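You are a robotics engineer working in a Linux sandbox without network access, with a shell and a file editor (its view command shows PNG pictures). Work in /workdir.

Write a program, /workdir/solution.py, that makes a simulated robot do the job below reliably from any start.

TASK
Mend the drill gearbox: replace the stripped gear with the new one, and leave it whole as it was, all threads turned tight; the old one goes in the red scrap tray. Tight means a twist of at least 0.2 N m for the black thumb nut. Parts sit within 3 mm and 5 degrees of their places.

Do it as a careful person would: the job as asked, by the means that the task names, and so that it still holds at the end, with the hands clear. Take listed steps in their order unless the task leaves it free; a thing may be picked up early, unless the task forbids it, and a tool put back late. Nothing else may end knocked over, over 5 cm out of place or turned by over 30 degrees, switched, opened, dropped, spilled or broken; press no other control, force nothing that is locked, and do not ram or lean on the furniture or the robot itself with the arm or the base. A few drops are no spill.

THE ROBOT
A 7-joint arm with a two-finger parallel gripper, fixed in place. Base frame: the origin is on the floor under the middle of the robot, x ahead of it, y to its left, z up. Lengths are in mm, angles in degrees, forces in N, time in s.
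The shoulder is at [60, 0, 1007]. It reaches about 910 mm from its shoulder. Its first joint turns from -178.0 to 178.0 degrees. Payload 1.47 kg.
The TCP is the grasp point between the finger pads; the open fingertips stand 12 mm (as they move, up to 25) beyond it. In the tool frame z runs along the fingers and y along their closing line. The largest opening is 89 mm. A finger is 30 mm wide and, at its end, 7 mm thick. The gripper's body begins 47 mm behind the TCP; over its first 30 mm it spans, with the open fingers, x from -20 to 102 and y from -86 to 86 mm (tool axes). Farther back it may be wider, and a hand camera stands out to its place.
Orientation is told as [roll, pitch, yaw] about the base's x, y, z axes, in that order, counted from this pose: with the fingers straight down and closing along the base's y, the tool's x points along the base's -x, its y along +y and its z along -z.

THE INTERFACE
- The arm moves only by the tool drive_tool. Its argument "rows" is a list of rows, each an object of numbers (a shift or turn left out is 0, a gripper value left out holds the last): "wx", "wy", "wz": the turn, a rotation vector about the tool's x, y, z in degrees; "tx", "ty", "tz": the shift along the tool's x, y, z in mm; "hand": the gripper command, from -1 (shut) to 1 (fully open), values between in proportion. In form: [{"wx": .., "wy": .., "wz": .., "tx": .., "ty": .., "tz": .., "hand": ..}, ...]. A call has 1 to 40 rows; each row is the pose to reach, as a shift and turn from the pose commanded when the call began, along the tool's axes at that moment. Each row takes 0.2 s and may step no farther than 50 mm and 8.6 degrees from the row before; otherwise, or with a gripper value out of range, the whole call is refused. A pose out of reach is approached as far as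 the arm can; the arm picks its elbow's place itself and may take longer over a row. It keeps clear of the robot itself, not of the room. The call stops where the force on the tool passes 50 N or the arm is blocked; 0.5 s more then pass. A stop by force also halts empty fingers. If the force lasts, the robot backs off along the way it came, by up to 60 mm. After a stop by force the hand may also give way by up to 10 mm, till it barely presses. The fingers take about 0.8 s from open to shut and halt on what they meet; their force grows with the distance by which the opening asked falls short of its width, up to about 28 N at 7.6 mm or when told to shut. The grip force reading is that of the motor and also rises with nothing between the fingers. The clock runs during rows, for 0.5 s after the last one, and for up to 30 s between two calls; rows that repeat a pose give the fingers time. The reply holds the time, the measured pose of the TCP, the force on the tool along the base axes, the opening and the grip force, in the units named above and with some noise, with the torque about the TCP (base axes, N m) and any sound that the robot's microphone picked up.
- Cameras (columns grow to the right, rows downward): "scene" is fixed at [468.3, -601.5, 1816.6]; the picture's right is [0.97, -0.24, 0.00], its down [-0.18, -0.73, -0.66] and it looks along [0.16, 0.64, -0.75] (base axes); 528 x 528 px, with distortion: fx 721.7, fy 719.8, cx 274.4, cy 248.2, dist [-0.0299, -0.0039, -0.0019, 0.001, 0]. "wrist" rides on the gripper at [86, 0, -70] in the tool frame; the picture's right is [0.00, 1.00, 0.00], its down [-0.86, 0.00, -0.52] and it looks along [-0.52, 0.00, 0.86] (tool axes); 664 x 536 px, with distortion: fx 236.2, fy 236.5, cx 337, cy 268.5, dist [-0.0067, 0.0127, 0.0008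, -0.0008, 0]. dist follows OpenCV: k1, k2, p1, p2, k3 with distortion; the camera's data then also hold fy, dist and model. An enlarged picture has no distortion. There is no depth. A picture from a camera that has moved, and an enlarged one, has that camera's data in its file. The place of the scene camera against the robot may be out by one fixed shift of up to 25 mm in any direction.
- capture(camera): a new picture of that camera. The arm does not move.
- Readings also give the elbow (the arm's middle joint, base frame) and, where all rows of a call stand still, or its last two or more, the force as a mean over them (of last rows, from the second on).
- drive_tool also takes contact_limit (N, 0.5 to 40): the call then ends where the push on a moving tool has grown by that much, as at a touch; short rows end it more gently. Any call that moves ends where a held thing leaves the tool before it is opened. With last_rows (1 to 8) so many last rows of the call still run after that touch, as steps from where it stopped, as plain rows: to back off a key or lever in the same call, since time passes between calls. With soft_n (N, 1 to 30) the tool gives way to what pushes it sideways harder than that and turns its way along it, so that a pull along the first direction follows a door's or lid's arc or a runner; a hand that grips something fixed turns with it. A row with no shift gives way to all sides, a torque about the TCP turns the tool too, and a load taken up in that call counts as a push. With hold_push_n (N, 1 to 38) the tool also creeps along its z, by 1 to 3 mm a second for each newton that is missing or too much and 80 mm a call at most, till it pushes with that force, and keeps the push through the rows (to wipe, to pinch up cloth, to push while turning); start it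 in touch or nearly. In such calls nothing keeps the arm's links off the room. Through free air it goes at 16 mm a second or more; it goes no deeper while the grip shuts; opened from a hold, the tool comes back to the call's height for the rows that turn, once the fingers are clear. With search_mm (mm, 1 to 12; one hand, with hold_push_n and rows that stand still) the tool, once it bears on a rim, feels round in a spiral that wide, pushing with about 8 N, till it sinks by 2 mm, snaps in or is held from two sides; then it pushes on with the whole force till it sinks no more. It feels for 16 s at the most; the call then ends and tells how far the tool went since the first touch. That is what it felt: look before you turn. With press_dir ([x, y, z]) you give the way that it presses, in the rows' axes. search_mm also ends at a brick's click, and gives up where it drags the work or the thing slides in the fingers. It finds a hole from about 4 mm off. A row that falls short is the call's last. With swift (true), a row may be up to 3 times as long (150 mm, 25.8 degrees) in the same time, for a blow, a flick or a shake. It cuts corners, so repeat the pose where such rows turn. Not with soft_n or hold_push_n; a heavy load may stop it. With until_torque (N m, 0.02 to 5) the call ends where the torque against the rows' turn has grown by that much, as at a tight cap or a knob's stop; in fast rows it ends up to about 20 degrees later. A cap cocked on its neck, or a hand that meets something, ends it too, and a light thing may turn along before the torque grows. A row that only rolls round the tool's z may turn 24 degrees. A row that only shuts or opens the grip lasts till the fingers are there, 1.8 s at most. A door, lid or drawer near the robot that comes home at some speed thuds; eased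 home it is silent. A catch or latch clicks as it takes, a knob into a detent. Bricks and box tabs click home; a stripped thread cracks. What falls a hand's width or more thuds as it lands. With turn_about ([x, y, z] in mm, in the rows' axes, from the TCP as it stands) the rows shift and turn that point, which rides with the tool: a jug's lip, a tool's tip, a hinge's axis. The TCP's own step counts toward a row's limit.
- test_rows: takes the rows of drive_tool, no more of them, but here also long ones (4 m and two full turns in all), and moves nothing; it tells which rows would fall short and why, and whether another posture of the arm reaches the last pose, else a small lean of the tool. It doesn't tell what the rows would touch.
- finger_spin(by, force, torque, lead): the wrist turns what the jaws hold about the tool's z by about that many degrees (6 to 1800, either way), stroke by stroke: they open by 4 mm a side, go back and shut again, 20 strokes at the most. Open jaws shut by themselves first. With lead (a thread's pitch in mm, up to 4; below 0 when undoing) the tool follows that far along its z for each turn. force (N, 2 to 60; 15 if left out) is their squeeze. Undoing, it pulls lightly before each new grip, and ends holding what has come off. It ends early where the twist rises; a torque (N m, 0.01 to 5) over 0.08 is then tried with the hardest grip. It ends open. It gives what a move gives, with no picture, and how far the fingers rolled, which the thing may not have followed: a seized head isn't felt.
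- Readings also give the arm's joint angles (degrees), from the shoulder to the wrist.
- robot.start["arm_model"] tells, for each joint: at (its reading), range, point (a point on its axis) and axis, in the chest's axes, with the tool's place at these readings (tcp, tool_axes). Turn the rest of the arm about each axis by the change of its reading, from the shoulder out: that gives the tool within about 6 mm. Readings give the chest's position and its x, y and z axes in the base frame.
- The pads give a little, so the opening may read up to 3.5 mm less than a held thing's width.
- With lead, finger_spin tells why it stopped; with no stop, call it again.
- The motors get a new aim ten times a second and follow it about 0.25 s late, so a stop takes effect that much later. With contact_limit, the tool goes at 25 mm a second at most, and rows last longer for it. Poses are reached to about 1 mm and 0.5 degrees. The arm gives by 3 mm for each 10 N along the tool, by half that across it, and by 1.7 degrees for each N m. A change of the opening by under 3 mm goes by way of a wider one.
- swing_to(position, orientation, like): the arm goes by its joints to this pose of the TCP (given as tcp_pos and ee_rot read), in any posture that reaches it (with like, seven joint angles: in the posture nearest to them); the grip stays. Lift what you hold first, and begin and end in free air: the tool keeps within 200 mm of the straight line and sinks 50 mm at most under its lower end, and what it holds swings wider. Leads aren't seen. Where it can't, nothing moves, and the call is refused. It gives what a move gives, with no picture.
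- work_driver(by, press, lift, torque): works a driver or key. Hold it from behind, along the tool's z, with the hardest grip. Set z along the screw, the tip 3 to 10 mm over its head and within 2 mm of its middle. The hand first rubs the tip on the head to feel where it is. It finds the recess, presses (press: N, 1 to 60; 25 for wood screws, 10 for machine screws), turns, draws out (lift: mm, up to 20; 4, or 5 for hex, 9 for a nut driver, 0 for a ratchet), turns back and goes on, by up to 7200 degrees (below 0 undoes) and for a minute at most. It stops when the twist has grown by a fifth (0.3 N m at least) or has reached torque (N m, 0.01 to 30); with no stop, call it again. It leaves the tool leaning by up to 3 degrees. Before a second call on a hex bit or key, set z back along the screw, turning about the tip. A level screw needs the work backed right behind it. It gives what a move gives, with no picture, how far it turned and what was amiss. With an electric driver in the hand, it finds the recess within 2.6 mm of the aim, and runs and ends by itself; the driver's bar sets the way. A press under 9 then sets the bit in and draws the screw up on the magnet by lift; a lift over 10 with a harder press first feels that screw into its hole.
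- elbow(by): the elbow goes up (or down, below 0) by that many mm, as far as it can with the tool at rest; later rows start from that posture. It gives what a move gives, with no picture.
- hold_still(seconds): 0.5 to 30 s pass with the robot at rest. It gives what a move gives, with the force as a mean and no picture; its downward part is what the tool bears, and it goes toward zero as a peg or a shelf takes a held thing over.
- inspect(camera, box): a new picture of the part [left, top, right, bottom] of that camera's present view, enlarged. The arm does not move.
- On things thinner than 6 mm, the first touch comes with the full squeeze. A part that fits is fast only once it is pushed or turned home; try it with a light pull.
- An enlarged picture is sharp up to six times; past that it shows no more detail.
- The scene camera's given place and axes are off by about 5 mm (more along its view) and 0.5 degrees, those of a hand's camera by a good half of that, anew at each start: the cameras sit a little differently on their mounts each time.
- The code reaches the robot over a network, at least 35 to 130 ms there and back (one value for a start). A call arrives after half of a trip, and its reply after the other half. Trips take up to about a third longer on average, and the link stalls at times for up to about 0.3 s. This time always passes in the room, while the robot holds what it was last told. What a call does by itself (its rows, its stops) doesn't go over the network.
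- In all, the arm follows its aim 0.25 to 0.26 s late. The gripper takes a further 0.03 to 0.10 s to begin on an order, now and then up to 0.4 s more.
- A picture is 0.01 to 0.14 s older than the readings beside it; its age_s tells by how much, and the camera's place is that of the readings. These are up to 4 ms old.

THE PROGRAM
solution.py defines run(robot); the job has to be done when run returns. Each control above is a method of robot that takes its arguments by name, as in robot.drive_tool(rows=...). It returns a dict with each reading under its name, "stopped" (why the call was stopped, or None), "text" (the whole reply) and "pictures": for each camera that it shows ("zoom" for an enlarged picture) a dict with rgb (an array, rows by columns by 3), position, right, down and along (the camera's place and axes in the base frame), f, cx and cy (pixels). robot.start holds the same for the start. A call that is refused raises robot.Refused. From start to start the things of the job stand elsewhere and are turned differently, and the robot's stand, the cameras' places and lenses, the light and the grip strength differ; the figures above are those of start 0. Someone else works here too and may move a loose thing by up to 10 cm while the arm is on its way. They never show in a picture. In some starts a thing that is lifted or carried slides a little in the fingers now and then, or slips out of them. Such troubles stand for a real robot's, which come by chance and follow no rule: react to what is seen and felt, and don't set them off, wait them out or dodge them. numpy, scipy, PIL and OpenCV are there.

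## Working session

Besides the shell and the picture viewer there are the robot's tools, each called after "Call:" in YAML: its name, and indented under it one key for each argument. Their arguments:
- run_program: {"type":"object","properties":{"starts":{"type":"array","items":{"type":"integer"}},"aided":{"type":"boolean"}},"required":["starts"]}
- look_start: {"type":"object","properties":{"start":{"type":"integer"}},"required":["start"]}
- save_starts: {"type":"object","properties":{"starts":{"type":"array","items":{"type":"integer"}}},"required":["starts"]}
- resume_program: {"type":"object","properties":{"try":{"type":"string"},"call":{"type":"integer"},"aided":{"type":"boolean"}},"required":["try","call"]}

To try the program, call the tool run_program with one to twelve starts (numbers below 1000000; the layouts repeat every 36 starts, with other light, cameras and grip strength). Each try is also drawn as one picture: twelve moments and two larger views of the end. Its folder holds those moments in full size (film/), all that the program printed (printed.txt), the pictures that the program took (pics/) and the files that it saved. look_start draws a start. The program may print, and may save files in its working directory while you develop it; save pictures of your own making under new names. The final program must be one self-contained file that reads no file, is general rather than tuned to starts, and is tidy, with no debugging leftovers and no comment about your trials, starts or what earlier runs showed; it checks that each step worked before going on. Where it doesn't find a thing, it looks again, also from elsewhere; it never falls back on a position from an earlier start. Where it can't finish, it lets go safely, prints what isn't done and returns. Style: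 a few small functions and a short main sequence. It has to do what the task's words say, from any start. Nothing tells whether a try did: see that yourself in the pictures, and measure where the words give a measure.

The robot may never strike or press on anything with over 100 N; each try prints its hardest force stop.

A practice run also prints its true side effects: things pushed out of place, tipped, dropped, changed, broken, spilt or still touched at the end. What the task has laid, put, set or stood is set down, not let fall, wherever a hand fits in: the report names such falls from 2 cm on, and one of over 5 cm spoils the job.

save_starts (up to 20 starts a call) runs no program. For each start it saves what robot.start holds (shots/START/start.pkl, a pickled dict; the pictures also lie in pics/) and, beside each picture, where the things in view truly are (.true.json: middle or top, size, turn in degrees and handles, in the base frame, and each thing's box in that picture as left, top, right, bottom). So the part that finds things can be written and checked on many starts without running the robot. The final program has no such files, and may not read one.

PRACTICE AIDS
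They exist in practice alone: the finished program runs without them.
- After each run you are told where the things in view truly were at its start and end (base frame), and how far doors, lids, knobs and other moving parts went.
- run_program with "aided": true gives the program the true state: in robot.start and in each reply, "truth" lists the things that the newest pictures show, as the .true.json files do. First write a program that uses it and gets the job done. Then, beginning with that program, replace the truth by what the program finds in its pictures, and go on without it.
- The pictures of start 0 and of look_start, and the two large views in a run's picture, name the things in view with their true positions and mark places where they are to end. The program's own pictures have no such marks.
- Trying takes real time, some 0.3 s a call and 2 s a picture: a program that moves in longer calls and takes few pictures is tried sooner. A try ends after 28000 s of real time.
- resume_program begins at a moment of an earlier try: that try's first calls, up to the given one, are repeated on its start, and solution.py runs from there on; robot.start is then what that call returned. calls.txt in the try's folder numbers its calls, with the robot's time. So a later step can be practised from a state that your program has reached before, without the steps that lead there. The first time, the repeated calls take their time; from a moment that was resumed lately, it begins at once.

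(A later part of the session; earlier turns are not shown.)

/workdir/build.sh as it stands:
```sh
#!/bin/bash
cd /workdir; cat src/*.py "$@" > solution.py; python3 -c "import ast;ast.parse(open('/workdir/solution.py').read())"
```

```bash
cd /workdir && cat src/e_job.py
```

```text
STROKE = 120.0


class Job:
    def __init__(self, robot):
        self.robot, self.arm, self.bench = robot, Arm(robot), None
        self.nuts, self.cover, self.bush, self.double = [thumb_nut(), thumb_nut()], gearbox_cover(), nylon_bush(), double_gear()
        self.old, self.new = gear('stripped gear', 'warm'), gear('new gear', 'brass')
        self.chance = np.random.default_rng(0)

    # Looking

    def guesses(self):
        """Places where the gearbox may be: from the fixed camera, then from the hand as it sweeps the room."""
        anywhere = np.array([300.0, 0.0]), 850, 5
        yield spot_gearbox(View(self.robot.start['pictures']['scene']), *anywhere)
        for direction in (0, 35, -35, 70, -70):
            self.arm.face(SHOULDER[:2] + unit(direction))
            yield spot_gearbox(View(self.robot.capture(camera='scene')['pictures']['scene']), *anywhere)
            self.arm.move(self.arm.aim, direction + 60, 15)
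            yield spot_gearbox(self.arm.look(), *anywhere)

    def find_gearbox(self):
        arm = self.arm
        arm.fingers(89)
        for score, middle, axis in self.guesses():
            if score < 0.3:
                continue
            arm.face(middle)
            arm.move(np.r_[middle, BENCH + 310])
            score, middle, axis = spot_gearbox(arm.look(), middle, 150, 3)
            if score < 0.3:
                continue
            self.bench, views, close = Bench(middle, axis), [], []
            ring = self.bench.at(0, 0, COVER_TOP)
            for view in self.overviews():
                views.append(view.picture)
                close.append(arm.look(ring, 85).picture)
            for v, turn, pitch in (STUD, 90, 0), (STUD, 45, 20), (-STUD, -45, 20), (-STUD, -90, 0):
                heading = self.side_heading(turn)
                arm.move(self.bench.at(0, v, 197) - np.r_[pitch * unit(heading), 0], heading, pitch)
                close.append(arm.look(self.bench.at(0, v / 3, COVER_TOP), 70).picture)
            fitted = calibrate(close, self.bench)
            if fitted:
                arm.mount, self.bench = fitted
                self.bench.chart([View(picture, arm.mount) for picture in views])
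                return
            arm.move(np.r_[middle, BENCH + 310])
        raise Stuck('the gearbox was not found')

    def side_heading(self, turn):
        facing = azimuth(self.bench.middle)
        return np.clip(self.bench.out + turn, facing - 135, facing + 135)

    def overviews(self):
        for side in (-1, 0, 1):
            self.arm.move(self.bench.at(0, 30 * side, 285), self.side_heading(90 * side), 0)
            yield self.arm.look()

    def survey(self):
        """Map the bench afresh."""
        self.rise()
        self.bench.chart(list(self.overviews()))

    def see(self, part, guess, reach, least=0.5):
        """The upright part's place near the guess, from an enlarged picture, or None."""
        place, score = find_rings(self.arm.look(guess, part.rings[1] + reach + 5), guess, part.rings, reach)
        return place if score > least else None

    def seated(self, part):
        """Whether a look from above shows the part on its seat; the cover, which can sit cocked, from both ends."""
        if part.held is not None:
            part.axes = self.arm.axes @ part.held[1]
        part.place = part.held = None
        for reverse in (False,) if part.round else (False, True):
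            self.reach_for(part.seat, self.along(reverse), part.opening)
            place = self.see(part, part.seat, 4, 0.36 if part.round else 0.55)
            if place is None or np.linalg.norm(place - part.seat) > 2:
                return False
        part.lies(part.seat, turn_by([0, 0, self.along()]))
        return True

    def views_round(self, place, radius):
        """Enlarged pictures of the place from four sides."""
        middle = SHOULDER[:2] + np.clip(np.linalg.norm(place[:2] - SHOULDER[:2]), 350, 700) * unit(azimuth(place))
        turns = np.array([-135, -45, 45, 135]) * (1 if self.arm.heading < azimuth(place) else -1)
        for heading in azimuth(place) + turns:
            self.travel(middle + 40 * unit(heading), heading)
            yield self.arm.look(place, radius)

    def search(self, part):
        """Find the part however it lies: the first clear match, or else the best fair one."""
        possible = self.bench.possibility(part)
        self.rise()
        self.arm.fingers(89)
        self.arm.face(self.bench.middle)
        for _ in range(2):
            self.survey()
            best = 0.42 * part.match, None, part.axes
            for guess in self.bench.likely_places(part):
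                views = list(self.views_round(guess, 30 + 1.3 * part.radius))
                best = max([best, *locate(part, views, guess, possible)], key=lambda pose: pose[0])
                if best[0] > 0.65 * part.match:
                    break
            if best[1] is not None:
                part.lies(*best[1:])
                self.bench.chart(self.bench.views)
                self.bench.free_at_first |= self.bench.taken(10)
                return
        raise Stuck(f'the {part.name} was not found')

    # Moving

    def rise(self):
        arm = self.arm
        if arm.aim[2] < self.bench.z + TRAVEL - 1:
            arm.move(np.r_[arm.aim[:2], self.bench.z + TRAVEL], step=25)

    def travel(self, position, heading, pitch=0):
        """Go to travelling height over the position."""
        self.rise()
        self.arm.move(np.r_[position[:2], self.bench.z + TRAVEL], heading, pitch)

    def reach_for(self, position, heading, opening, pitch=0):
        """Bring the empty hand over the position, true to its commanded pose."""
        self.travel(position, heading, pitch)
        if self.arm.adrift:
            self.arm.swing(self.arm.pose, self.arm.joints)
        self.arm.fingers(opening)

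    def check_grip(self):
        if self.arm.width < 3:
            raise Dropped

    def grip(self, part, position, width, excess=3):
        """Come down on the part and shut the fingers on it. False if they don't get that width between them."""
        arm, opening = self.arm, self.arm.width
        top = np.vstack(part.faces(part.place, part.axes))[:, 2].max()
        arm.move(np.r_[position[:2], top + 28], step=25)
        arm.move(position, step=5, contact_limit=6)
        if arm.position[2] < position[2] + 4:
            arm.fingers(0)
        if -4.5 < arm.width - width < excess:
            centred = part.place + arm.axes[:, 1] * (arm.axes[:, 1] @ (arm.position - position))
            part.held = (centred - arm.position) @ arm.axes, arm.axes.T @ part.axes
        else:
            arm.fingers(opening)
        part.place = None
        return part.held is not None

    def lower(self, part, position, heading, pitch=0, slack=12):
        """Carry the part there, set it down by touch and let go. False if something is in the way."""
        arm = self.arm
        self.rise()
        arm.move(np.r_[position[:2], min(arm.aim[2], self.bench.z + TRAVEL + 50)], heading, pitch)
        arm.move(position + UP * 60)
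        arm.move(position - UP * 12, step=5, contact_limit=4)
        self.check_grip()
        if arm.position[2] > position[2] + slack:
            return False
        part.place, part.axes = arm.position + arm.axes @ part.held[0], arm.axes @ part.held[1]
        arm.fingers(arm.width + 14)
        part.held = None
        return True

    def park(self, part):
        """Set the held part down on a free piece of the mat, as upright as the hand allows."""
        hand = hand_outline(self.arm.width, self.arm.width + 14)
        outline = np.vstack([hand, *part.faces(*part.held)])
        for slack in (12, 12, 60):
            for pitch in best_pitch(part, part.held, hand)[0] * np.array([1, 0.7, 0]):
                room, position, heading = self.bench.free_spot(outline, pitch, self.arm.aim)
                if room >= 3:
                    break
            if self.lower(part, position, heading, pitch, slack):
                part.place = part.place if self.bench.stands(part) else None
                return
            self.survey()
        raise Stuck(f'there is no room for the {part.name}')

    def approach(self, part):
        """The room, position and heading for taking the upright part by its top."""
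        position = part.place + UP * part.grip
        turns = TURNS if part.round else wrap(bearing(part.axes[:, 0]) - azimuth(position) + np.array([0, 180]))
        return self.bench.best_pose(position[None], azimuth(position) + turns, 0, hand_outline(part.width, part.opening), 0, part)

    def pick(self, part):
        """Take the part that stands on the mat by its top, if it is still there and the hand can get at it."""
        self.reach_for(*self.approach(part)[1:], part.opening)
        part.place = self.see(part, part.place, 12)
        if part.place is None:
            return False
        room, position, heading = self.approach(part)
        if room < 3:
            return False
        self.travel(position, heading)
        self.arm.move(position + UP * 50)
        part.place = self.see(part, part.place, 4)
        return part.place is not None and self.grip(part, part.place + UP * part.grip, part.width)

    def relay(self, part):
        """Take the part as it lies and set it down in the open."""
        arm, plans = self.arm, list(plan_grips(part, self.bench))
        if not plans:
            part.place = None
            return
        _, position, heading, pitch, width = min(plans, key=lambda plan: plan[0] + self.chance.uniform(0, 10))
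        arm.face(position)
        self.reach_for(position, heading, width + 16, pitch)
        if self.grip(part, position, width, 3 + width / 12):
            if arm.move(arm.aim + UP * 50, step=5, contact_limit=20):
                arm.move(position, step=5, contact_limit=20)
                arm.fingers(width + 16)
                part.held = None
            else:
                arm.move(np.r_[arm.aim[:2], self.bench.z + TRAVEL + 50], step=25)
                self.park(part)

    def fetch(self, part):
        """Take the part upright by its top, wherever and however it lies."""
        for _ in range(10):
            if part.place is None:
                self.search(part)
            if self.bench.stands(part) and self.pick(part):
                return
            if part.place is not None:
                self.relay(part)
        raise Stuck(f'the {part.name} could not be picked up')

    # The steps of the job

    def along(self, reverse=False):
        """The heading along the gearbox that turns the wrist least, or the other one."""
        return self.bench.out + (90 if (self.bench.out < azimuth(self.bench.middle)) != reverse else -90)

    def grip_seated(self, part, heading):
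        self.reach_for(part.seat, heading, part.opening)
        if not self.grip(part, part.seat + UP * part.grip, part.width):
            raise Dropped

    def take_out(self, part):
        self.grip_seated(part, self.along())
        self.arm.move(self.arm.aim + UP * (part.entry + 3), step=8)
        self.check_grip()

    def unscrew(self, nut):
        arm, facing = self.arm, azimuth(nut.seat)
        self.grip_seated(nut, facing - STROKE)
        for stroke in range(18):
            arm.roll(facing + STROKE, 2 * STROKE / 360 * (stroke < 9), opening=0)
            if stroke >= 8:
                position = arm.aim
                if not arm.move(position + UP * 12, step=3, contact_limit=5):
                    return self.check_grip()
                arm.move(position)
            arm.roll(facing - STROKE, opening=nut.opening)
        raise Stuck('a thumb nut does not come off')

    def scrap(self, part):
        """Lay the held part in the tray, once a look from above has shown that the tray is still there."""
        bench, hand = self.bench, hand_outline(part.width, part.opening)
        for _ in range(4):
            if bench.tray is not None:
                position = np.r_[bench.tray, bench.z + 4 + part.height + part.grip]
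                heading = bench.best_pose(position[None] + UP * 10, azimuth(position) + TURNS, 0, hand)[2]
                self.travel(position, heading)
                tray = bench.find_tray([self.arm.look()])
                if tray is not None and np.linalg.norm(tray - bench.tray) < 15:
                    if self.lower(part, np.r_[tray, position[2]], heading):
                        return
            self.survey()
        raise Stuck('the scrap tray was not found')

    def remove(self, part, loosen, put):
        """Take the part off the gearbox and put it away, going after it if it slips from the fingers."""
        take = loosen
        for _ in range(6):
            try:
                take(part)
                return put(part)
            except Dropped:
                take = loosen if self.seated(part) else self.fetch
        raise Stuck(f'the {part.name} keeps slipping')

    def see_held(self, part):
        """Correct the held part's place by a look; it may have slid down in the fingers. False if it doesn't show."""
        arm, (held, axes) = self.arm, part.held
        view = arm.look(arm.position + arm.axes @ held, part.rings[1] + 14)
        place, score = find_rings(view, arm.position + arm.axes @ held, part.rings, 8)
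        eye, seen = (np.array([view.position, place]) - arm.position) @ arm.axes
        if seen[0] > held[0] + 1.5:
            seen = eye + (seen - eye) * (held[0] - eye[0]) / (seen[0] - eye[0])
        if score > 0.45:
            part.held = seen, axes
        return score > 0.45

    def insert(self, part, heading, rest):
        """Bring the held part down its shaft or studs. False if it doesn't get to rest so high over its seat."""
        arm, axes = self.arm, tool_axes(heading)
        self.travel(part.seat, heading)
        arm.move(part.seat - axes @ part.held[0] + UP * (part.entry + 12), step=15)
        self.check_grip()
        if not self.see_held(part):
            return False
        wanted = part.seat - axes @ part.held[0] + UP * rest
        arm.move(np.r_[wanted[:2], arm.aim[2]])
        for _ in range(3):
            arm.move(np.r_[arm.aim[:2], wanted[2] - 3], step=4, contact_limit=8)
            self.check_grip()
            if np.linalg.norm(arm.position[:2] - wanted[:2]) > 3.5:
                break
            if arm.position[2] < wanted[2] + 3:
                return True
            if not arm.feel():
                break
        arm.move(np.r_[arm.aim[:2], wanted[2] + part.entry + 3], step=8)
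        return False

    def fit(self, part, fasten=None):
        """Fetch the part and bring it to its seat; if it jams or slips, take it afresh."""
        for _ in range(6):
            with suppress(Dropped):
                self.fetch(part)
                reverse = not part.round and part.held[1][0, 0] < 0
                heading = azimuth(part.seat) + STROKE if fasten else self.along(reverse)
                if not self.insert(part, heading, 6 if fasten else 0):
                    self.park(part)
                    continue
                self.arm.fingers(part.opening)
                if fasten:
                    fasten(part)
            if self.seated(part):
                return
        raise Stuck(f'the {part.name} does not go in')

    def tighten(self, nut):
        arm, facing = self.arm, azimuth(nut.seat)
        lowest = nut.seat[2] + nut.grip
        arm.move(np.r_[nut.seat[:2], lowest + 5.5])
        for _ in range(14):
            if arm.roll(facing - STROKE, -min(2 * STROKE / 360, arm.aim[2] - lowest), opening=0, until_torque=0.22):
                break
            self.check_grip()
            arm.roll(facing + STROKE, opening=nut.opening)
        arm.roll(facing, opening=nut.opening)
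        for torque in (0.3, 0.25, 0.22):
            stopped = arm.read(self.robot.finger_spin(by=90, torque=torque, force=28, lead=1))
            arm.accept()
            if stopped and 'torque' in stopped:
                return arm.fingers(nut.opening)
        raise Stuck('a thumb nut does not get tight')

    def find_gears(self):
        """Find the seats in the open gearbox: the bush tops the stripped gear, beside the double gear."""
        bush, double = self.bush, self.double
        for reverse in (False, True):
            self.reach_for(self.bench.middle, self.along(reverse), 89)
            view = self.arm.look(self.bench.at(0, 0, 118), 40)
            for side in (1, -1):
                bush.seat, first = find_rings(view, self.bench.at(0, 16.5 * side, 119), bush.rings, 4)
                double.seat, second = find_rings(view, self.bench.at(0, -18 * side, 116), double.rings, 4)
                if min(first, second) > 0.5:
                    self.old.seat = self.new.seat = bush.seat - UP * bush.height
                    bush.place, double.place, self.old.place = bush.seat, double.seat, self.old.seat
                    return
        raise Stuck('the gears were not found in the gearbox')

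    def open_gearbox(self):
        self.bench.parts = [*self.nuts, self.cover, self.bush, self.double, self.old, self.new]
        for part in self.bench.parts:
            part.axes = turn_by([0, 0, self.along()])
        for part, v, top in (self.nuts[0], -STUD, NUT_TOP), (self.nuts[1], STUD, NUT_TOP), (self.cover, 0, COVER_TOP):
            part.place = part.seat = self.bench.at(0, v, top)
        for nut in self.nuts:
            self.remove(nut, self.unscrew, self.park)
        self.remove(self.cover, self.take_out, self.park)

    def scrap_stripped_gear(self):
        self.find_gears()
        for part in (self.bush, self.double):
            self.remove(part, self.take_out, self.park)
        self.remove(self.old, self.take_out, self.scrap)

    def fit_gears(self):
        for part in (self.new, self.double, self.bush):
            self.fit(part)

    def close_gearbox(self):
        self.fit(self.cover)
        for nut in self.nuts:
            self.fit(nut, self.tighten)

    def withdraw(self):
        """Set down what is still held, and take the hand clear of the work."""
        if self.bench is not None:
            for part in self.bench.parts:
                if part.held is not None and abs(self.arm.width - part.width) < 5:
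                    with suppress(Stuck, Dropped):
                        self.park(part)
            self.rise()
            self.arm.move(self.bench.at(-120, 0, 300), pitch=0)


def run(robot):
    job = Job(robot)
    steps = [job.find_gearbox, job.open_gearbox, job.scrap_stripped_gear, job.fit_gears, job.close_gearbox]
    try:
        while steps:
            steps[0]()
            del steps[0]
    except (Stuck, robot.Refused) as trouble:
        print(f'Stopped: {trouble}. Not done:', ', '.join(step.__name__.replace('_', ' ') for step in steps))
    job.withdraw()
```

```bash
cd /workdir && ./build.sh dev/slip.py dev/dbg.py && wc -l solution.py && cat tools/rec.sh tools/ev.sh tools/lg.sh && ls | head -50
```

```text
1236 solution.py
#!/bin/bash
# recovery events of tries: tools/rec.sh 029_start0 ...
for t in "$@"; do echo "== $t"; grep -E "DROP|^ *RESULT|= locate|< seated|> relay|< grip False|^ *! (search|fetch|park)|= plan|blocked|passed its|out of reach" /workdir/runs/$t/log.txt | python3 -c "
import sys,re
out=[]
for l in sys.stdin:
    l=l.strip()
    m=re.match(r'= locate .* guess \[(.*?)\] -> score (\S+) middle \[(.*?)\] tilt (\d+)',l)
    if m: l='L%s@%s t%s'%(m[2],','.join(str(round(float(x))) for x in m[3].split()),m[4])
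    l=re.sub(r' r \[.*\] F',' F',l); l=re.sub(r' +',' ',l).replace('> relay','relay').replace('< seated','seated').replace('thumb ','')
    l=re.sub(r'relay \(.*','relay',l)
    out.append(('\n' if l.startswith('DROP') else '')+l[:110])
print(' | '.join(out))"; done
#!/bin/bash
# events in a run: tools/ev.sh 026
for d in /workdir/runs/$1_start*; do echo "== $(basename $d): $(cat $d/printed.txt | head -3 | tr '\n' ' ' | cut -c1-150)"; grep -n -E "^ *! |left the tool|thud|> survey|blocked|passed its|False|hold_push|out of reach" $d/log.txt | sed -e 's/; the commanded.*//' -e 's/ r \[.*\] F/ F/' -e 's/  */ /g' | cut -c1-${2:-170} | head -${3:-14}; done
#!/bin/bash
# tools/lg.sh try from to [name] : compact log, truth only for the named thing
python3 - "$@" <<'PY'
import sys,re
t,a,b=sys.argv[1:4]; name=sys.argv[4] if len(sys.argv)>4 else 'zzz'
for l in open(f'/workdir/runs/{t}/log.txt').read().split('\n')[int(a)-1:int(b)]:
    if re.search(r'#\d+ (inspect|capture)',l): l=l.split('[')[0]+' '.join(x for x in re.findall(r"\('[^)]*\)",l) if name in x)
    if re.search(r'best_pose|> approach|< see|> see',l): continue
    l=re.sub(r'; the commanded.*|stopped in row|: the force on the tool.*| Tz \S+','',l); l=re.sub(r'(?<=\S)  +',' ',l)
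    print(l[:190])
PY
build.sh
data
dev
pics
runs
shots
solution.py
src
src_v1
src_v2
start0
tools
v
view
```

Call:
run_program:
  starts: [72,73,74,75,76,77,78,79,80,81,82,83]
  aided: true

```text
start 72: the program ran to its end; ended at 917 s after 490 calls; force stops 0; side effects: none; picture: runs/034_start72/film.png
truly, at the start (base frame, mm): new gear middle [606.0, 314.0, 754.0], turned -102.0 degrees; gearbox cover middle [715.0, 180.0, 858.0], turned -90.0 degrees; black thumb nut middle [715.0, 241.0, 875.0], turned -90.0 degrees; black thumb nut middle [715.0, 119.0, 875.0], turned -90.0 degrees; scrap top [615.0, 0.0, 744.0], turned -87.0 degrees; red scrap tray middle [615.0, 0.0, 752.0], turned -87.0 degrees
truly, at the end (base frame, mm): gearbox cover middle [715.0, 181.0, 858.0], turned -91.0 degrees; black thumb nut middle [715.0, 241.0, 875.0], turned -156.0 degrees; black thumb nut middle [715.0, 119.0, 875.0], turned -22.0 degrees; stripped gear middle [614.0, 0.0, 758.0], turned 180.0 degrees; scrap top [615.0, 0.0, 744.0], turned -87.0 degrees; red scrap tray middle [615.0, 0.0, 752.0], turned -87.0 degrees; gearbox leaflet middle [943.0, 119.0, 873.0], turned -73.0 degrees; dry cell middle [640.0, -160.0, 765.0], turned -65.0 degrees

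start 73: the program ran to its end; ended at 973 s after 514 calls; force stops 0; side effects: none; picture: runs/034_start73/film.png
truly, at the start (base frame, mm): new gear middle [854.0, 96.0, 754.0], turned -167.0 degrees; gearbox cover middle [715.0, 130.0, 858.0], turned -90.0 degrees; black thumb nut middle [715.0, 191.0, 875.0], turned -90.0 degrees; black thumb nut middle [715.0, 69.0, 875.0], turned -90.0 degrees; scrap top [615.0, -50.0, 744.0], turned -87.0 degrees; red scrap tray middle [615.0, -50.0, 752.0], turned -87.0 degrees; dry cell middle [640.0, -210.0, 765.0], turned -65.0 degrees; lamp head middle [625.0, -300.0, 758.0], turned 90.0 degrees
truly, at the end (base frame, mm): gearbox cover middle [715.0, 131.0, 858.0], turned -90.0 degrees; black thumb nut middle [715.0, 191.0, 875.0], turned -87.0 degrees; black thumb nut middle [715.0, 69.0, 875.0], turned 60.0 degrees; stripped gear middle [611.0, -47.0, 758.0], turned 176.0 degrees; scrap top [615.0, -50.0, 744.0], turned -87.0 degrees; red scrap tray middle [615.0, -50.0, 752.0], turned -87.0 degrees; dry cell middle [640.0, -210.0, 765.0], turned -65.0 degrees

start 74: the program ran to its end; ended at 765 s after 406 calls; force stops 0; side effects: none; picture: runs/034_start74/film.png
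truly, at the start (base frame, mm): new gear middle [670.0, 58.0, 754.0], turned -96.0 degrees; gearbox cover middle [665.0, 230.0, 858.0], turned -90.0 degrees; black thumb nut middle [665.0, 291.0, 875.0], turned -90.0 degrees; black thumb nut middle [665.0, 169.0, 875.0], turned -90.0 degrees; scrap top [565.0, 50.0, 744.0], turned -87.0 degrees
truly, at the end (base frame, mm): new gear middle [670.0, 58.0, 754.0], turned -96.0 degrees; gearbox cover middle [653.0, 230.0, 868.0], turned -90.0 degrees; black thumb nut middle [623.0, 380.0, 747.0], turned -144.0 degrees; black thumb nut middle [540.0, 177.0, 747.0], turned -30.0 degrees; scrap top [565.0, 50.0, 744.0], turned -87.0 degrees; red scrap tray middle [565.0, 50.0, 752.0], turned -87.0 degrees; gearbox leaflet middle [858.0, 173.0, 873.0], turned -79.0 degrees; dry cell middle [590.0, -110.0, 765.0], turned -65.0 degrees
Stopped: the cover could not be picked up. Not done: open gearbox, scrap stripped gear, fit gears, close gearbox

start 75: the program ran to its end; ended at 456 s after 240 calls; force stops 0; side effects: none; picture: runs/034_start75/film.png
truly, at the start (base frame, mm): new gear middle [732.0, 18.0, 754.0], turned -97.0 degrees; gearbox cover middle [665.0, 230.0, 858.0], turned -90.0 degrees; black thumb nut middle [665.0, 291.0, 875.0], turned -90.0 degrees; black thumb nut middle [665.0, 169.0, 875.0], turned -90.0 degrees; scrap top [565.0, 50.0, 744.0], turned -87.0 degrees; red scrap tray middle [565.0, 50.0, 752.0], turned -87.0 degrees
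truly, at the end (base frame, mm): new gear middle [732.0, 18.0, 754.0], turned -97.0 degrees; gearbox cover middle [665.0, 230.0, 858.0], turned -90.0 degrees; black thumb nut middle [665.0, 291.0, 875.0], turned -90.0 degrees; black thumb nut middle [523.0, 259.0, 753.0], turned 153.0 degrees; scrap top [565.0, 50.0, 744.0], turned -87.0 degrees; red scrap tray middle [565.0, 50.0, 752.0], turned -87.0 degrees; dry cell middle [590.0, -110.0, 765.0], turned -65.0 degrees
Stopped: the thumb nut was not found. Not done: open gearbox, scrap stripped gear, fit gears, close gearbox

start 76: the program ran to its end; ended at 900 s after 510 calls; force stops 0; side effects: none; picture: runs/034_start76/film.png
truly, at the start (base frame, mm): new gear middle [639.0, -121.0, 754.0], turned -17.0 degrees; gearbox cover middle [615.0, 80.0, 858.0], turned -90.0 degrees; black thumb nut middle [615.0, 141.0, 875.0], turned -90.0 degrees; black thumb nut middle [615.0, 19.0, 875.0], turned -90.0 degrees; scrap top [515.0, -100.0, 744.0], turned -87.0 degrees; blue tray middle [570.0, 530.0, 760.0], turned -90.0 degrees
truly, at the end (base frame, mm): gearbox cover middle [615.0, 80.0, 858.0], turned -90.0 degrees; black thumb nut middle [615.0, 141.0, 875.0], turned -42.0 degrees; black thumb nut middle [615.0, 19.0, 875.0], turned -144.0 degrees; stripped gear middle [513.0, -100.0, 758.0], turned 168.0 degrees; scrap top [516.0, -100.0, 744.0], turned -87.0 degrees; red scrap tray middle [516.0, -100.0, 752.0], turned -87.0 degrees; gearbox leaflet middle [811.0, 59.0, 873.0], turned -89.0 degrees; dry cell middle [540.0, -260.0, 765.0], turned -65.0 degrees

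start 77: the program ran to its end; ended at 1013 s after 546 calls; force stops 0; side effects: none; picture: runs/034_start77/film.png
truly, at the start (base frame, mm): new gear middle [637.0, 8.0, 754.0], turned -66.0 degrees; gearbox cover middle [615.0, 180.0, 858.0], turned -90.0 degrees; black thumb nut middle [615.0, 241.0, 875.0], turned -90.0 degrees; black thumb nut middle [615.0, 119.0, 875.0], turned -90.0 degrees; scrap top [515.0, 0.0, 744.0], turned -87.0 degrees; red scrap tray middle [515.0, 0.0, 752.0], turned -87.0 degrees
truly, at the end (base frame, mm): gearbox cover middle [616.0, 181.0, 858.0], turned -90.0 degrees; black thumb nut middle [615.0, 241.0, 875.0], turned -85.0 degrees; black thumb nut middle [615.0, 119.0, 875.0], turned 63.0 degrees; stripped gear middle [513.0, 0.0, 758.0], turned 180.0 degrees; scrap top [515.0, 0.0, 744.0], turned -87.0 degrees; red scrap tray middle [515.0, 0.0, 752.0], turned -87.0 degrees; gearbox leaflet middle [852.0, 182.0, 873.0], turned -78.0 degrees; dry cell middle [540.0, -160.0, 765.0], turned -65.0 degrees

start 78: the program ran to its end; ended at 1068 s after 587 calls; force stops 0; side effects: none; picture: runs/034_start78/film.png
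truly, at the start (base frame, mm): new gear middle [496.0, 461.0, 754.0], turned 122.0 degrees; gearbox cover middle [415.0, 530.0, 858.0], turned -90.0 degrees; black thumb nut middle [415.0, 591.0, 875.0], turned -90.0 degrees; black thumb nut middle [415.0, 469.0, 875.0], turned -90.0 degrees; scrap top [418.0, 296.0, 744.0], turned -152.0 degrees
truly, at the end (base frame, mm): gearbox cover middle [415.0, 531.0, 858.0], turned -91.0 degrees; black thumb nut middle [415.0, 591.0, 875.0], turned -129.0 degrees; black thumb nut middle [415.0, 469.0, 875.0], turned 166.0 degrees; stripped gear middle [417.0, 296.0, 758.0], turned -140.0 degrees; scrap top [418.0, 296.0, 744.0], turned -152.0 degrees; red scrap tray middle [418.0, 296.0, 752.0], turned -152.0 degrees; gearbox leaflet middle [666.0, 553.0, 873.0], turned -89.0 degrees; dry cell middle [340.0, 190.0, 765.0], turned -65.0 degrees

start 79: the program ran to its end; ended at 891 s after 479 calls; force stops 0; side effects: none; picture: runs/034_start79/film.png
truly, at the start (base frame, mm): new gear middle [593.0, -492.0, 754.0], turned 88.0 degrees; gearbox cover middle [598.0, -343.0, 858.0], turned -135.0 degrees; black thumb nut middle [641.0, -300.0, 875.0], turned -135.0 degrees; black thumb nut middle [554.0, -386.0, 875.0], turned -135.0 degrees; scrap top [431.0, -523.0, 744.0], turned -43.0 degrees; dry cell middle [304.0, -530.0, 765.0], turned -110.0 degrees; red scrap tray middle [431.0, -523.0, 752.0], turned -43.0 degrees; dry cell middle [371.0, -590.0, 765.0], turned -135.0 degrees
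truly, at the end (base frame, mm): gearbox cover middle [597.0, -344.0, 858.0], turned -135.0 degrees; black thumb nut middle [641.0, -300.0, 875.0], turned -94.0 degrees; black thumb nut middle [554.0, -386.0, 875.0], turned 44.0 degrees; stripped gear middle [430.0, -524.0, 758.0], turned 124.0 degrees; scrap top [431.0, -523.0, 744.0], turned -43.0 degrees; red scrap tray middle [431.0, -523.0, 752.0], turned -43.0 degrees; dry cell middle [304.0, -530.0, 765.0], turned -110.0 degrees; gearbox leaflet middle [807.0, -532.0, 873.0], turned -128.0 degrees

start 80: the program ran to its end; ended at 1402 s after 768 calls; force stops 0; side effects: gb nut1 is still touched; picture: runs/034_start80/film.png
truly, at the start (base frame, mm): new gear middle [450.0, -9.0, 754.0], turned -110.0 degrees; gearbox cover middle [565.0, 80.0, 858.0], turned -90.0 degrees; black thumb nut middle [565.0, 141.0, 875.0], turned -90.0 degrees; black thumb nut middle [565.0, 19.0, 875.0], turned -90.0 degrees; scrap top [696.0, 7.0, 744.0], turned 175.0 degrees; dry cell middle [490.0, -260.0, 765.0], turned -65.0 degrees; dry cell middle [580.0, -255.0, 765.0], turned -90.0 degrees; red scrap tray middle [696.0, 7.0, 752.0], turned 175.0 degrees
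truly, at the end (base frame, mm): gearbox cover middle [565.0, 80.0, 858.0], turned -89.0 degrees; black thumb nut middle [617.0, 218.0, 747.0], turned 57.0 degrees; black thumb nut middle [566.0, 19.0, 887.0], turned 14.0 degrees; stripped gear middle [693.0, 7.0, 758.0], turned -179.0 degrees; scrap top [696.0, 7.0, 744.0], turned 175.0 degrees; red scrap tray middle [696.0, 7.0, 752.0], turned 175.0 degrees; dry cell middle [580.0, -255.0, 765.0], turned -90.0 degrees; gearbox leaflet middle [874.0, 80.0, 873.0], turned -90.0 degrees; dry cell middle [490.0, -260.0, 765.0], turned -65.0 degrees; lamp handle middle [630.0, -340.0, 794.0], turned -78.0 degrees; lamp head middle [475.0, -350.0, 758.0], turned 90.0 degrees
EXC RuntimeError('time cap') call 768

start 81: the program ran to its end; ended at 1411 s after 739 calls; force stops 0; side effects: il head was pushed out of place; picture: runs/034_start81/film.png
truly, at the start (base frame, mm): new gear middle [628.0, 153.0, 754.0], turned 71.0 degrees; gearbox cover middle [565.0, 280.0, 858.0], turned -90.0 degrees; black thumb nut middle [565.0, 341.0, 875.0], turned -90.0 degrees; black thumb nut middle [565.0, 219.0, 875.0], turned -90.0 degrees; scrap top [507.0, 125.0, 744.0], turned -103.0 degrees
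truly, at the end (base frame, mm): new gear middle [715.0, -151.0, 756.0], turned -15.0 degrees; double gear middle [607.0, 81.0, 759.0], turned -118.0 degrees; nylon bush middle [596.0, 429.0, 746.0], turned -121.0 degrees; gearbox cover middle [451.0, 333.0, 768.0], turned -46.0 degrees; black thumb nut middle [523.0, 428.0, 747.0], turned -152.0 degrees; black thumb nut middle [439.0, 214.0, 747.0], turned 85.0 degrees; stripped gear middle [505.0, 123.0, 758.0], turned -163.0 degrees; scrap top [507.0, 125.0, 744.0], turned -103.0 degrees; red scrap tray middle [507.0, 125.0, 752.0], turned -103.0 degrees; gearbox leaflet middle [787.0, 192.0, 873.0], turned -89.0 degrees; dry cell middle [580.0, -55.0, 765.0], turned -90.0 degrees; dry cell middle [490.0, -60.0, 765.0], turned -65.0 degrees
EXC RuntimeError('time cap') call 739

start 82: the program ran to its end; ended at 788 s after 456 calls; force stops 0; side effects: none; picture: runs/034_start82/film.png
truly, at the start (base frame, mm): new gear middle [644.0, -193.0, 754.0], turned -59.0 degrees; gearbox cover middle [565.0, -320.0, 858.0], turned -90.0 degrees; black thumb nut middle [565.0, -259.0, 875.0], turned -90.0 degrees; black thumb nut middle [565.0, -381.0, 875.0], turned -90.0 degrees; scrap top [465.0, -500.0, 744.0], turned -87.0 degrees
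truly, at the end (base frame, mm): gearbox cover middle [566.0, -320.0, 858.0], turned -90.0 degrees; black thumb nut middle [565.0, -259.0, 875.0], turned -77.0 degrees; black thumb nut middle [565.0, -381.0, 875.0], turned 126.0 degrees; stripped gear middle [462.0, -497.0, 758.0], turned -51.0 degrees; scrap top [466.0, -500.0, 744.0], turned -87.0 degrees; red scrap tray middle [466.0, -500.0, 752.0], turned -87.0 degrees; gearbox leaflet middle [815.0, -318.0, 873.0], turned -91.0 degrees

start 83: the program ran to its end; ended at 474 s after 259 calls; force stops 0; side effects: none; picture: runs/034_start83/film.png
truly, at the start (base frame, mm): new gear middle [588.0, -2.0, 754.0], turned -150.0 degrees; gearbox cover middle [565.0, 230.0, 858.0], turned -90.0 degrees; black thumb nut middle [565.0, 291.0, 875.0], turned -90.0 degrees; black thumb nut middle [565.0, 169.0, 875.0], turned -90.0 degrees; scrap top [465.0, 50.0, 744.0], turned -87.0 degrees; red scrap tray middle [465.0, 50.0, 752.0], turned -87.0 degrees; dry cell middle [490.0, -110.0, 765.0], turned -65.0 degrees; dry cell middle [580.0, -105.0, 765.0], turned -90.0 degrees; lamp head middle [475.0, -200.0, 758.0], turned 90.0 degrees
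truly, at the end (base frame, mm): new gear middle [565.0, 246.0, 832.0], turned -134.0 degrees; double gear middle [586.0, 79.0, 759.0], turned 134.0 degrees; nylon bush middle [487.0, 344.0, 746.0], turned -36.0 degrees; gearbox cover middle [440.0, 225.0, 768.0], turned -140.0 degrees; black thumb nut middle [596.0, 379.0, 747.0], turned -139.0 degrees; black thumb nut middle [643.0, 117.0, 747.0], turned 100.0 degrees; stripped gear middle [463.0, 50.0, 758.0], turned -173.0 degrees; scrap top [465.0, 50.0, 744.0], turned -87.0 degrees; red scrap tray middle [465.0, 50.0, 752.0], turned -87.0 degrees; dry cell middle [580.0, -105.0, 765.0], turned -90.0 degrees; gearbox leaflet middle [821.0, 145.0, 873.0], turned -80.0 degrees; dry cell middle [490.0, -110.0, 765.0], turned -65.0 degrees; lamp handle middle [630.0, -190.0, 794.0], turned -78.0 degrees; lamp head middle [475.0, -200.0, 758.0], turned 90.0 degrees; reflector middle [445.0, -290.0, 748.0], turned 90.0 degrees
EXC Dropped() call 259
```

```bash
cd /workdir && tools/rec.sh 034_start72 034_start73 034_start74 034_start75 034_start76 034_start77 034_start78 034_start79 034_start80 034_start81 034_start82 034_start83 | cut -c1-900; for s in 74 75 80 81 83; do mkdir -p data/034_$s; cp -r runs/034_start$s/* data/034_$s/; done
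```

```text
== 034_start72

DROP nut [733.9, 18.6, 950.4] 0.0 | ! park Dropped() | seated False | L0.47@735,19,747 t16 | relay | 
DROP nut [734.6, 17.9, 861.1] 0.0 | ! fetch Dropped() | seated False | L0.48@734,19,747 t14 | relay | 
DROP stripped gear [715.4, 196.2, 926.4] 0.0 | seated True | L0.75@606,314,753 t3 | seated True | seated True | seated True | seated True | seated True | seated True
== 034_start73

DROP cover [714.6, 130.7, 948.3] 0.0 | ! park Dropped() | seated False | L0.32@709,133,857 t3 | relay | 
DROP stripped gear [714.0, 146.3, 924.3] 0.0 | seated True | L0.78@854,98,753 t0 | relay | 
DROP new gear [855.8, 95.0, 830.1] 0.1 | ! fetch Dropped() | seated False | L0.81@860,108,754 t1 | relay | seated True | seated True | seated True | seated True | seated True | seated True
== 034_start74

DROP nut [665.4, 168.4, 950.9] 0.0 | ! park Dropped() | seated False | L0.69@665,169,882 t1 | relay | 
DROP cover [663.2, 230.0, 951.8] 0.2 | ! park Dropped() | seated False | L0.24@653,230,867 t25 | relay | L0.25@652,229,867 t26 | relay | L0.24@652,229,867 t26 | relay | L0.25@653,230,867 t26 | relay | L0.24@652,230,867 t25 | relay | L0.25@653,230,867 t25 | relay | L0.25@652,230,867 t25 | relay | L0.25@653,230,867 t27 | relay | L0.24@653,230,867 t25 | relay | L0.24@653,230,867 t27 | relay | ! fetch Stuck('the cover could not be picked up')
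== 034_start75

DROP nut [664.1, 170.1, 949.2] 0.0 | ! park Dropped() | seated False | L0.65@589,182,747 t178 | relay | 
DROP nut [582.6, 187.7, 818.9] 0.0 | ! fetch Dropped() | seated False | L0.63@572,153,747 t177 | relay | L-0.12@661,209,887 t47 | L0.07@668,240,871 t156 | L0.16@667,298,867 t35 | L-0.14@668,167,871 t113 | L0.08@669,240,871 t153 | L-1.00@665,280,867 t0 | ! search Stuck('the nut was not found') | ! fetch Stuck('the nut was not found')
== 034_start76

DROP nut [614.6, 141.3, 949.3] 0.0 | ! park Dropped() | seated False | L0.65@615,141,881 t2 | relay | 
DROP cover [614.1, 79.5, 949.5] 0.0 | ! park Dropped() | seated False | L0.29@615,79,865 t12 | relay | 
DROP stripped gear [616.1, 96.5, 903.8] 0.0 | seated True | L0.76@640,-121,753 t1 | seated True | seated True | seated True | seated True | seated True | seated True
== 034_start77

DROP cover [614.2, 180.2, 950.4] 0.2 | ! park Dropped() | seated False | L0.22@613,177,866 t14 | relay | 
DROP double gear [614.3, 161.3, 950.4] 0.0 | ! park Dropped() | seated True | L0.77@637,7,754 t3 | seated True | seated True | 
DROP bush [587.6, 196.5, 949.9] 0.0 | seated False | L0.95@528,199,746 t1 | relay | L0.94@528,198,746 t179 | relay | seated True | seated True | seated True | seated True
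== 034_start78

DROP cover [415.6, 529.7, 948.7] 0.0 | ! park Dropped() | seated False | L0.25@415,530,862 t20 | relay | L0.37@301,536,766 t1 | 
DROP bush [415.2, 546.2, 948.4] 0.0 | ! park Dropped() | seated True | L0.76@496,460,752 t2 | seated True | 
DROP double gear [491.2, 380.4, 948.0] 0.0 | seated False | L0.29@395,379,758 t2 | L-0.17@443,547,871 t56 | L-0.19@404,501,823 t42 | L-0.09@411,551,833 t55 | L-0.20@239,446,775 t79 | L-0.20@298,331,771 t57 | L-0.31@267,377,792 t79 | seated True | seated True | seated True | seated True | seated True
== 034_start79
L0.76@593,-492,754 t0 | relay | seated True | seated True | seated True | L0.36@392,-389,769 t6 | seated True | seated True | L0.47@642,-148,747 t7 | seated True
== 034_start80

DROP nut [565.7, 19.8, 950.5] 0.0 | ! park Dropped() | seated False | L0.89@562,55,876 t179 | relay | L-0.06@574,21,862 t119 | L0.09@569,90,871 t157 | L-1.00@564,130,868 t0 | L0.33@468,131,754 t92 | relay | L0.47@483,213,748 t16 | relay | 
DROP nut [564.6, 141.9, 951.5] 0.1 | ! park Dropped() | seated False | L0.61@565,141,882 t1 | relay | 
DROP cover [564.3, 80.3, 927.6] 0.0 | ! park Dropped() | seated False | L0.35@560,83,867 t24 | relay | L0.36@448,127,769 t2 | L0.75@449,-9,755 t1 | seated True | seated True | seated True | L0.37@454,-121,769 t10 | L0.38@453,-121,769 t17 | relay | L0.38@535,-141,769 t10 | L0.36@534,-141,770 t16 | relay | L0.39@454,-106,769 t2 | seated True
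== 034_start81

DROP double gear [565.3, 261.7, 913.9] 0.1 | seated True | 
DROP stripped gear [553.1, 260.9, 949.0] 0.0 | seated True | L0.77@628,152,753 t2 | 
DROP new gear [609.1, 195.8, 950.2] 0.0 | seated False | L0.54@658,112,756 t134 | relay | L0.59@562,-21,755 t135 | relay | ! fetch Dropped() | seated False | L-0.21@578,-52,774 t16 | L0.21@559,269,840 t126 | L0.14@567,300,824 t34 | L-0.23@490,-59,757 t147 | L0.16@567,258,839 t127 | L0.55@476,-151,765 t7 | relay | L0.53@427,-39,765 t8 | relay | L-0.20@577,-53,775 t19 | L-0.23@490,-58,758 t146 | L0.17@568,262,839 t131 | L0.15@567,300,823 t34 | L0.16@564,260,821 t163 | L0.53@414,-159,764 t7 | relay | L0.55@415,-27,765 t5 | relay | < grip False | L0.54@415,-27,763 t8 | relay | L-0.19@577,-53,776 t20 | L0.55@417,-148,764 t7 | relay | L0.55@414,-51,764 t7 | relay | L-0.20@578,-53,775 t19 | L0.19@573,259,840 t130 | L-0.23@490,-57,759 t146 | ! search RuntimeError('time cap') | ! fetch RuntimeError('time cap')
== 034_start82

DROP cover [564.9, -319.4, 927.3] 0.0 | ! park Dropped() | seated True | 
DROP bush [564.7, -303.7, 949.6] 0.0 | ! park Dropped() | seated True | L0.76@644,-194,753 t2 | 
DROP new gear [643.1, -194.5, 949.9] 0.0 | seated False | L0.79@646,-199,754 t2 | seated True | seated True | seated True | seated True | seated True | seated True
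== 034_start83
L0.76@588,-2,753 t2 | 
DROP new gear [588.5, -1.5, 924.2] 0.0 | seated False | L0.76@589,-3,753 t2 | seated True | 
DROP double gear [583.7, 80.2, 945.1] 0.0
```

```bash
cd /workdir && tail -32 runs/034_start83/log.txt | cut -c1-200; echo ------; grep -n "DROP\|> relay\|> search\|Stuck" runs/034_start75/log.txt | head -20
```

```text
Traceback (most recent call last):
  File "solution.py", line 1233, in run
    try: _run(_Proxy(robot))
         ~~~~^^^^^^^^^^^^^^^
  File "solution.py", line 1131, in run
    steps[0]()
    ~~~~~~~~^^
  File "solution.py", line 1190, in g
    r = f(*a, **k)
  File "solution.py", line 1108, in fit_gears
    self.fit(part)
    ~~~~~~~~^^^^^^
  File "solution.py", line 1190, in g
    r = f(*a, **k)
  File "solution.py", line 1054, in fit
    if self.seated(part):
       ~~~~~~~~~~~^^^^^^
  File "solution.py", line 1190, in g
    r = f(*a, **k)
  File "solution.py", line 798, in seated
    self.reach_for(part.seat, self.along(reverse), part.opening)
    ~~~~~~~~~~~~~~^^^^^^^^^^^^^^^^^^^^^^^^^^^^^^^^^^^^^^^^^^^^^^
  File "solution.py", line 848, in reach_for
    self.travel(position, heading, pitch)
    ~~~~~~~~~~~^^^^^^^^^^^^^^^^^^^^^^^^^^
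  File "solution.py", line 844, in travel
    self.arm.move(np.r_[position[:2], self.bench.z + TRAVEL], heading, pitch)
    ~~~~~~~~~~~~~^^^^^^^^^^^^^^^^^^^^^^^^^^^^^^^^^^^^^^^^^^^^^^^^^^^^^^^^^^^^
  File "solution.py", line 263, in move
    raise Dropped
<run_path>.Dropped

------
63:        DROP thumb nut [664.1, 170.1, 949.2] 0.0
75:      > search (., thumb nut) 
96:      > relay (., thumb nut) 
109:        DROP thumb nut [582.6, 187.7, 818.9] 0.0
122:      > search (., thumb nut) 
143:      > relay (., thumb nut) 
163:      > search (., thumb nut) 
238:      ! search Stuck('the thumb nut was not found')
239:    ! fetch Stuck('the thumb nut was not found')
240:  ! remove Stuck('the thumb nut was not found')
241:! open_gearbox Stuck('the thumb nut was not found')
```

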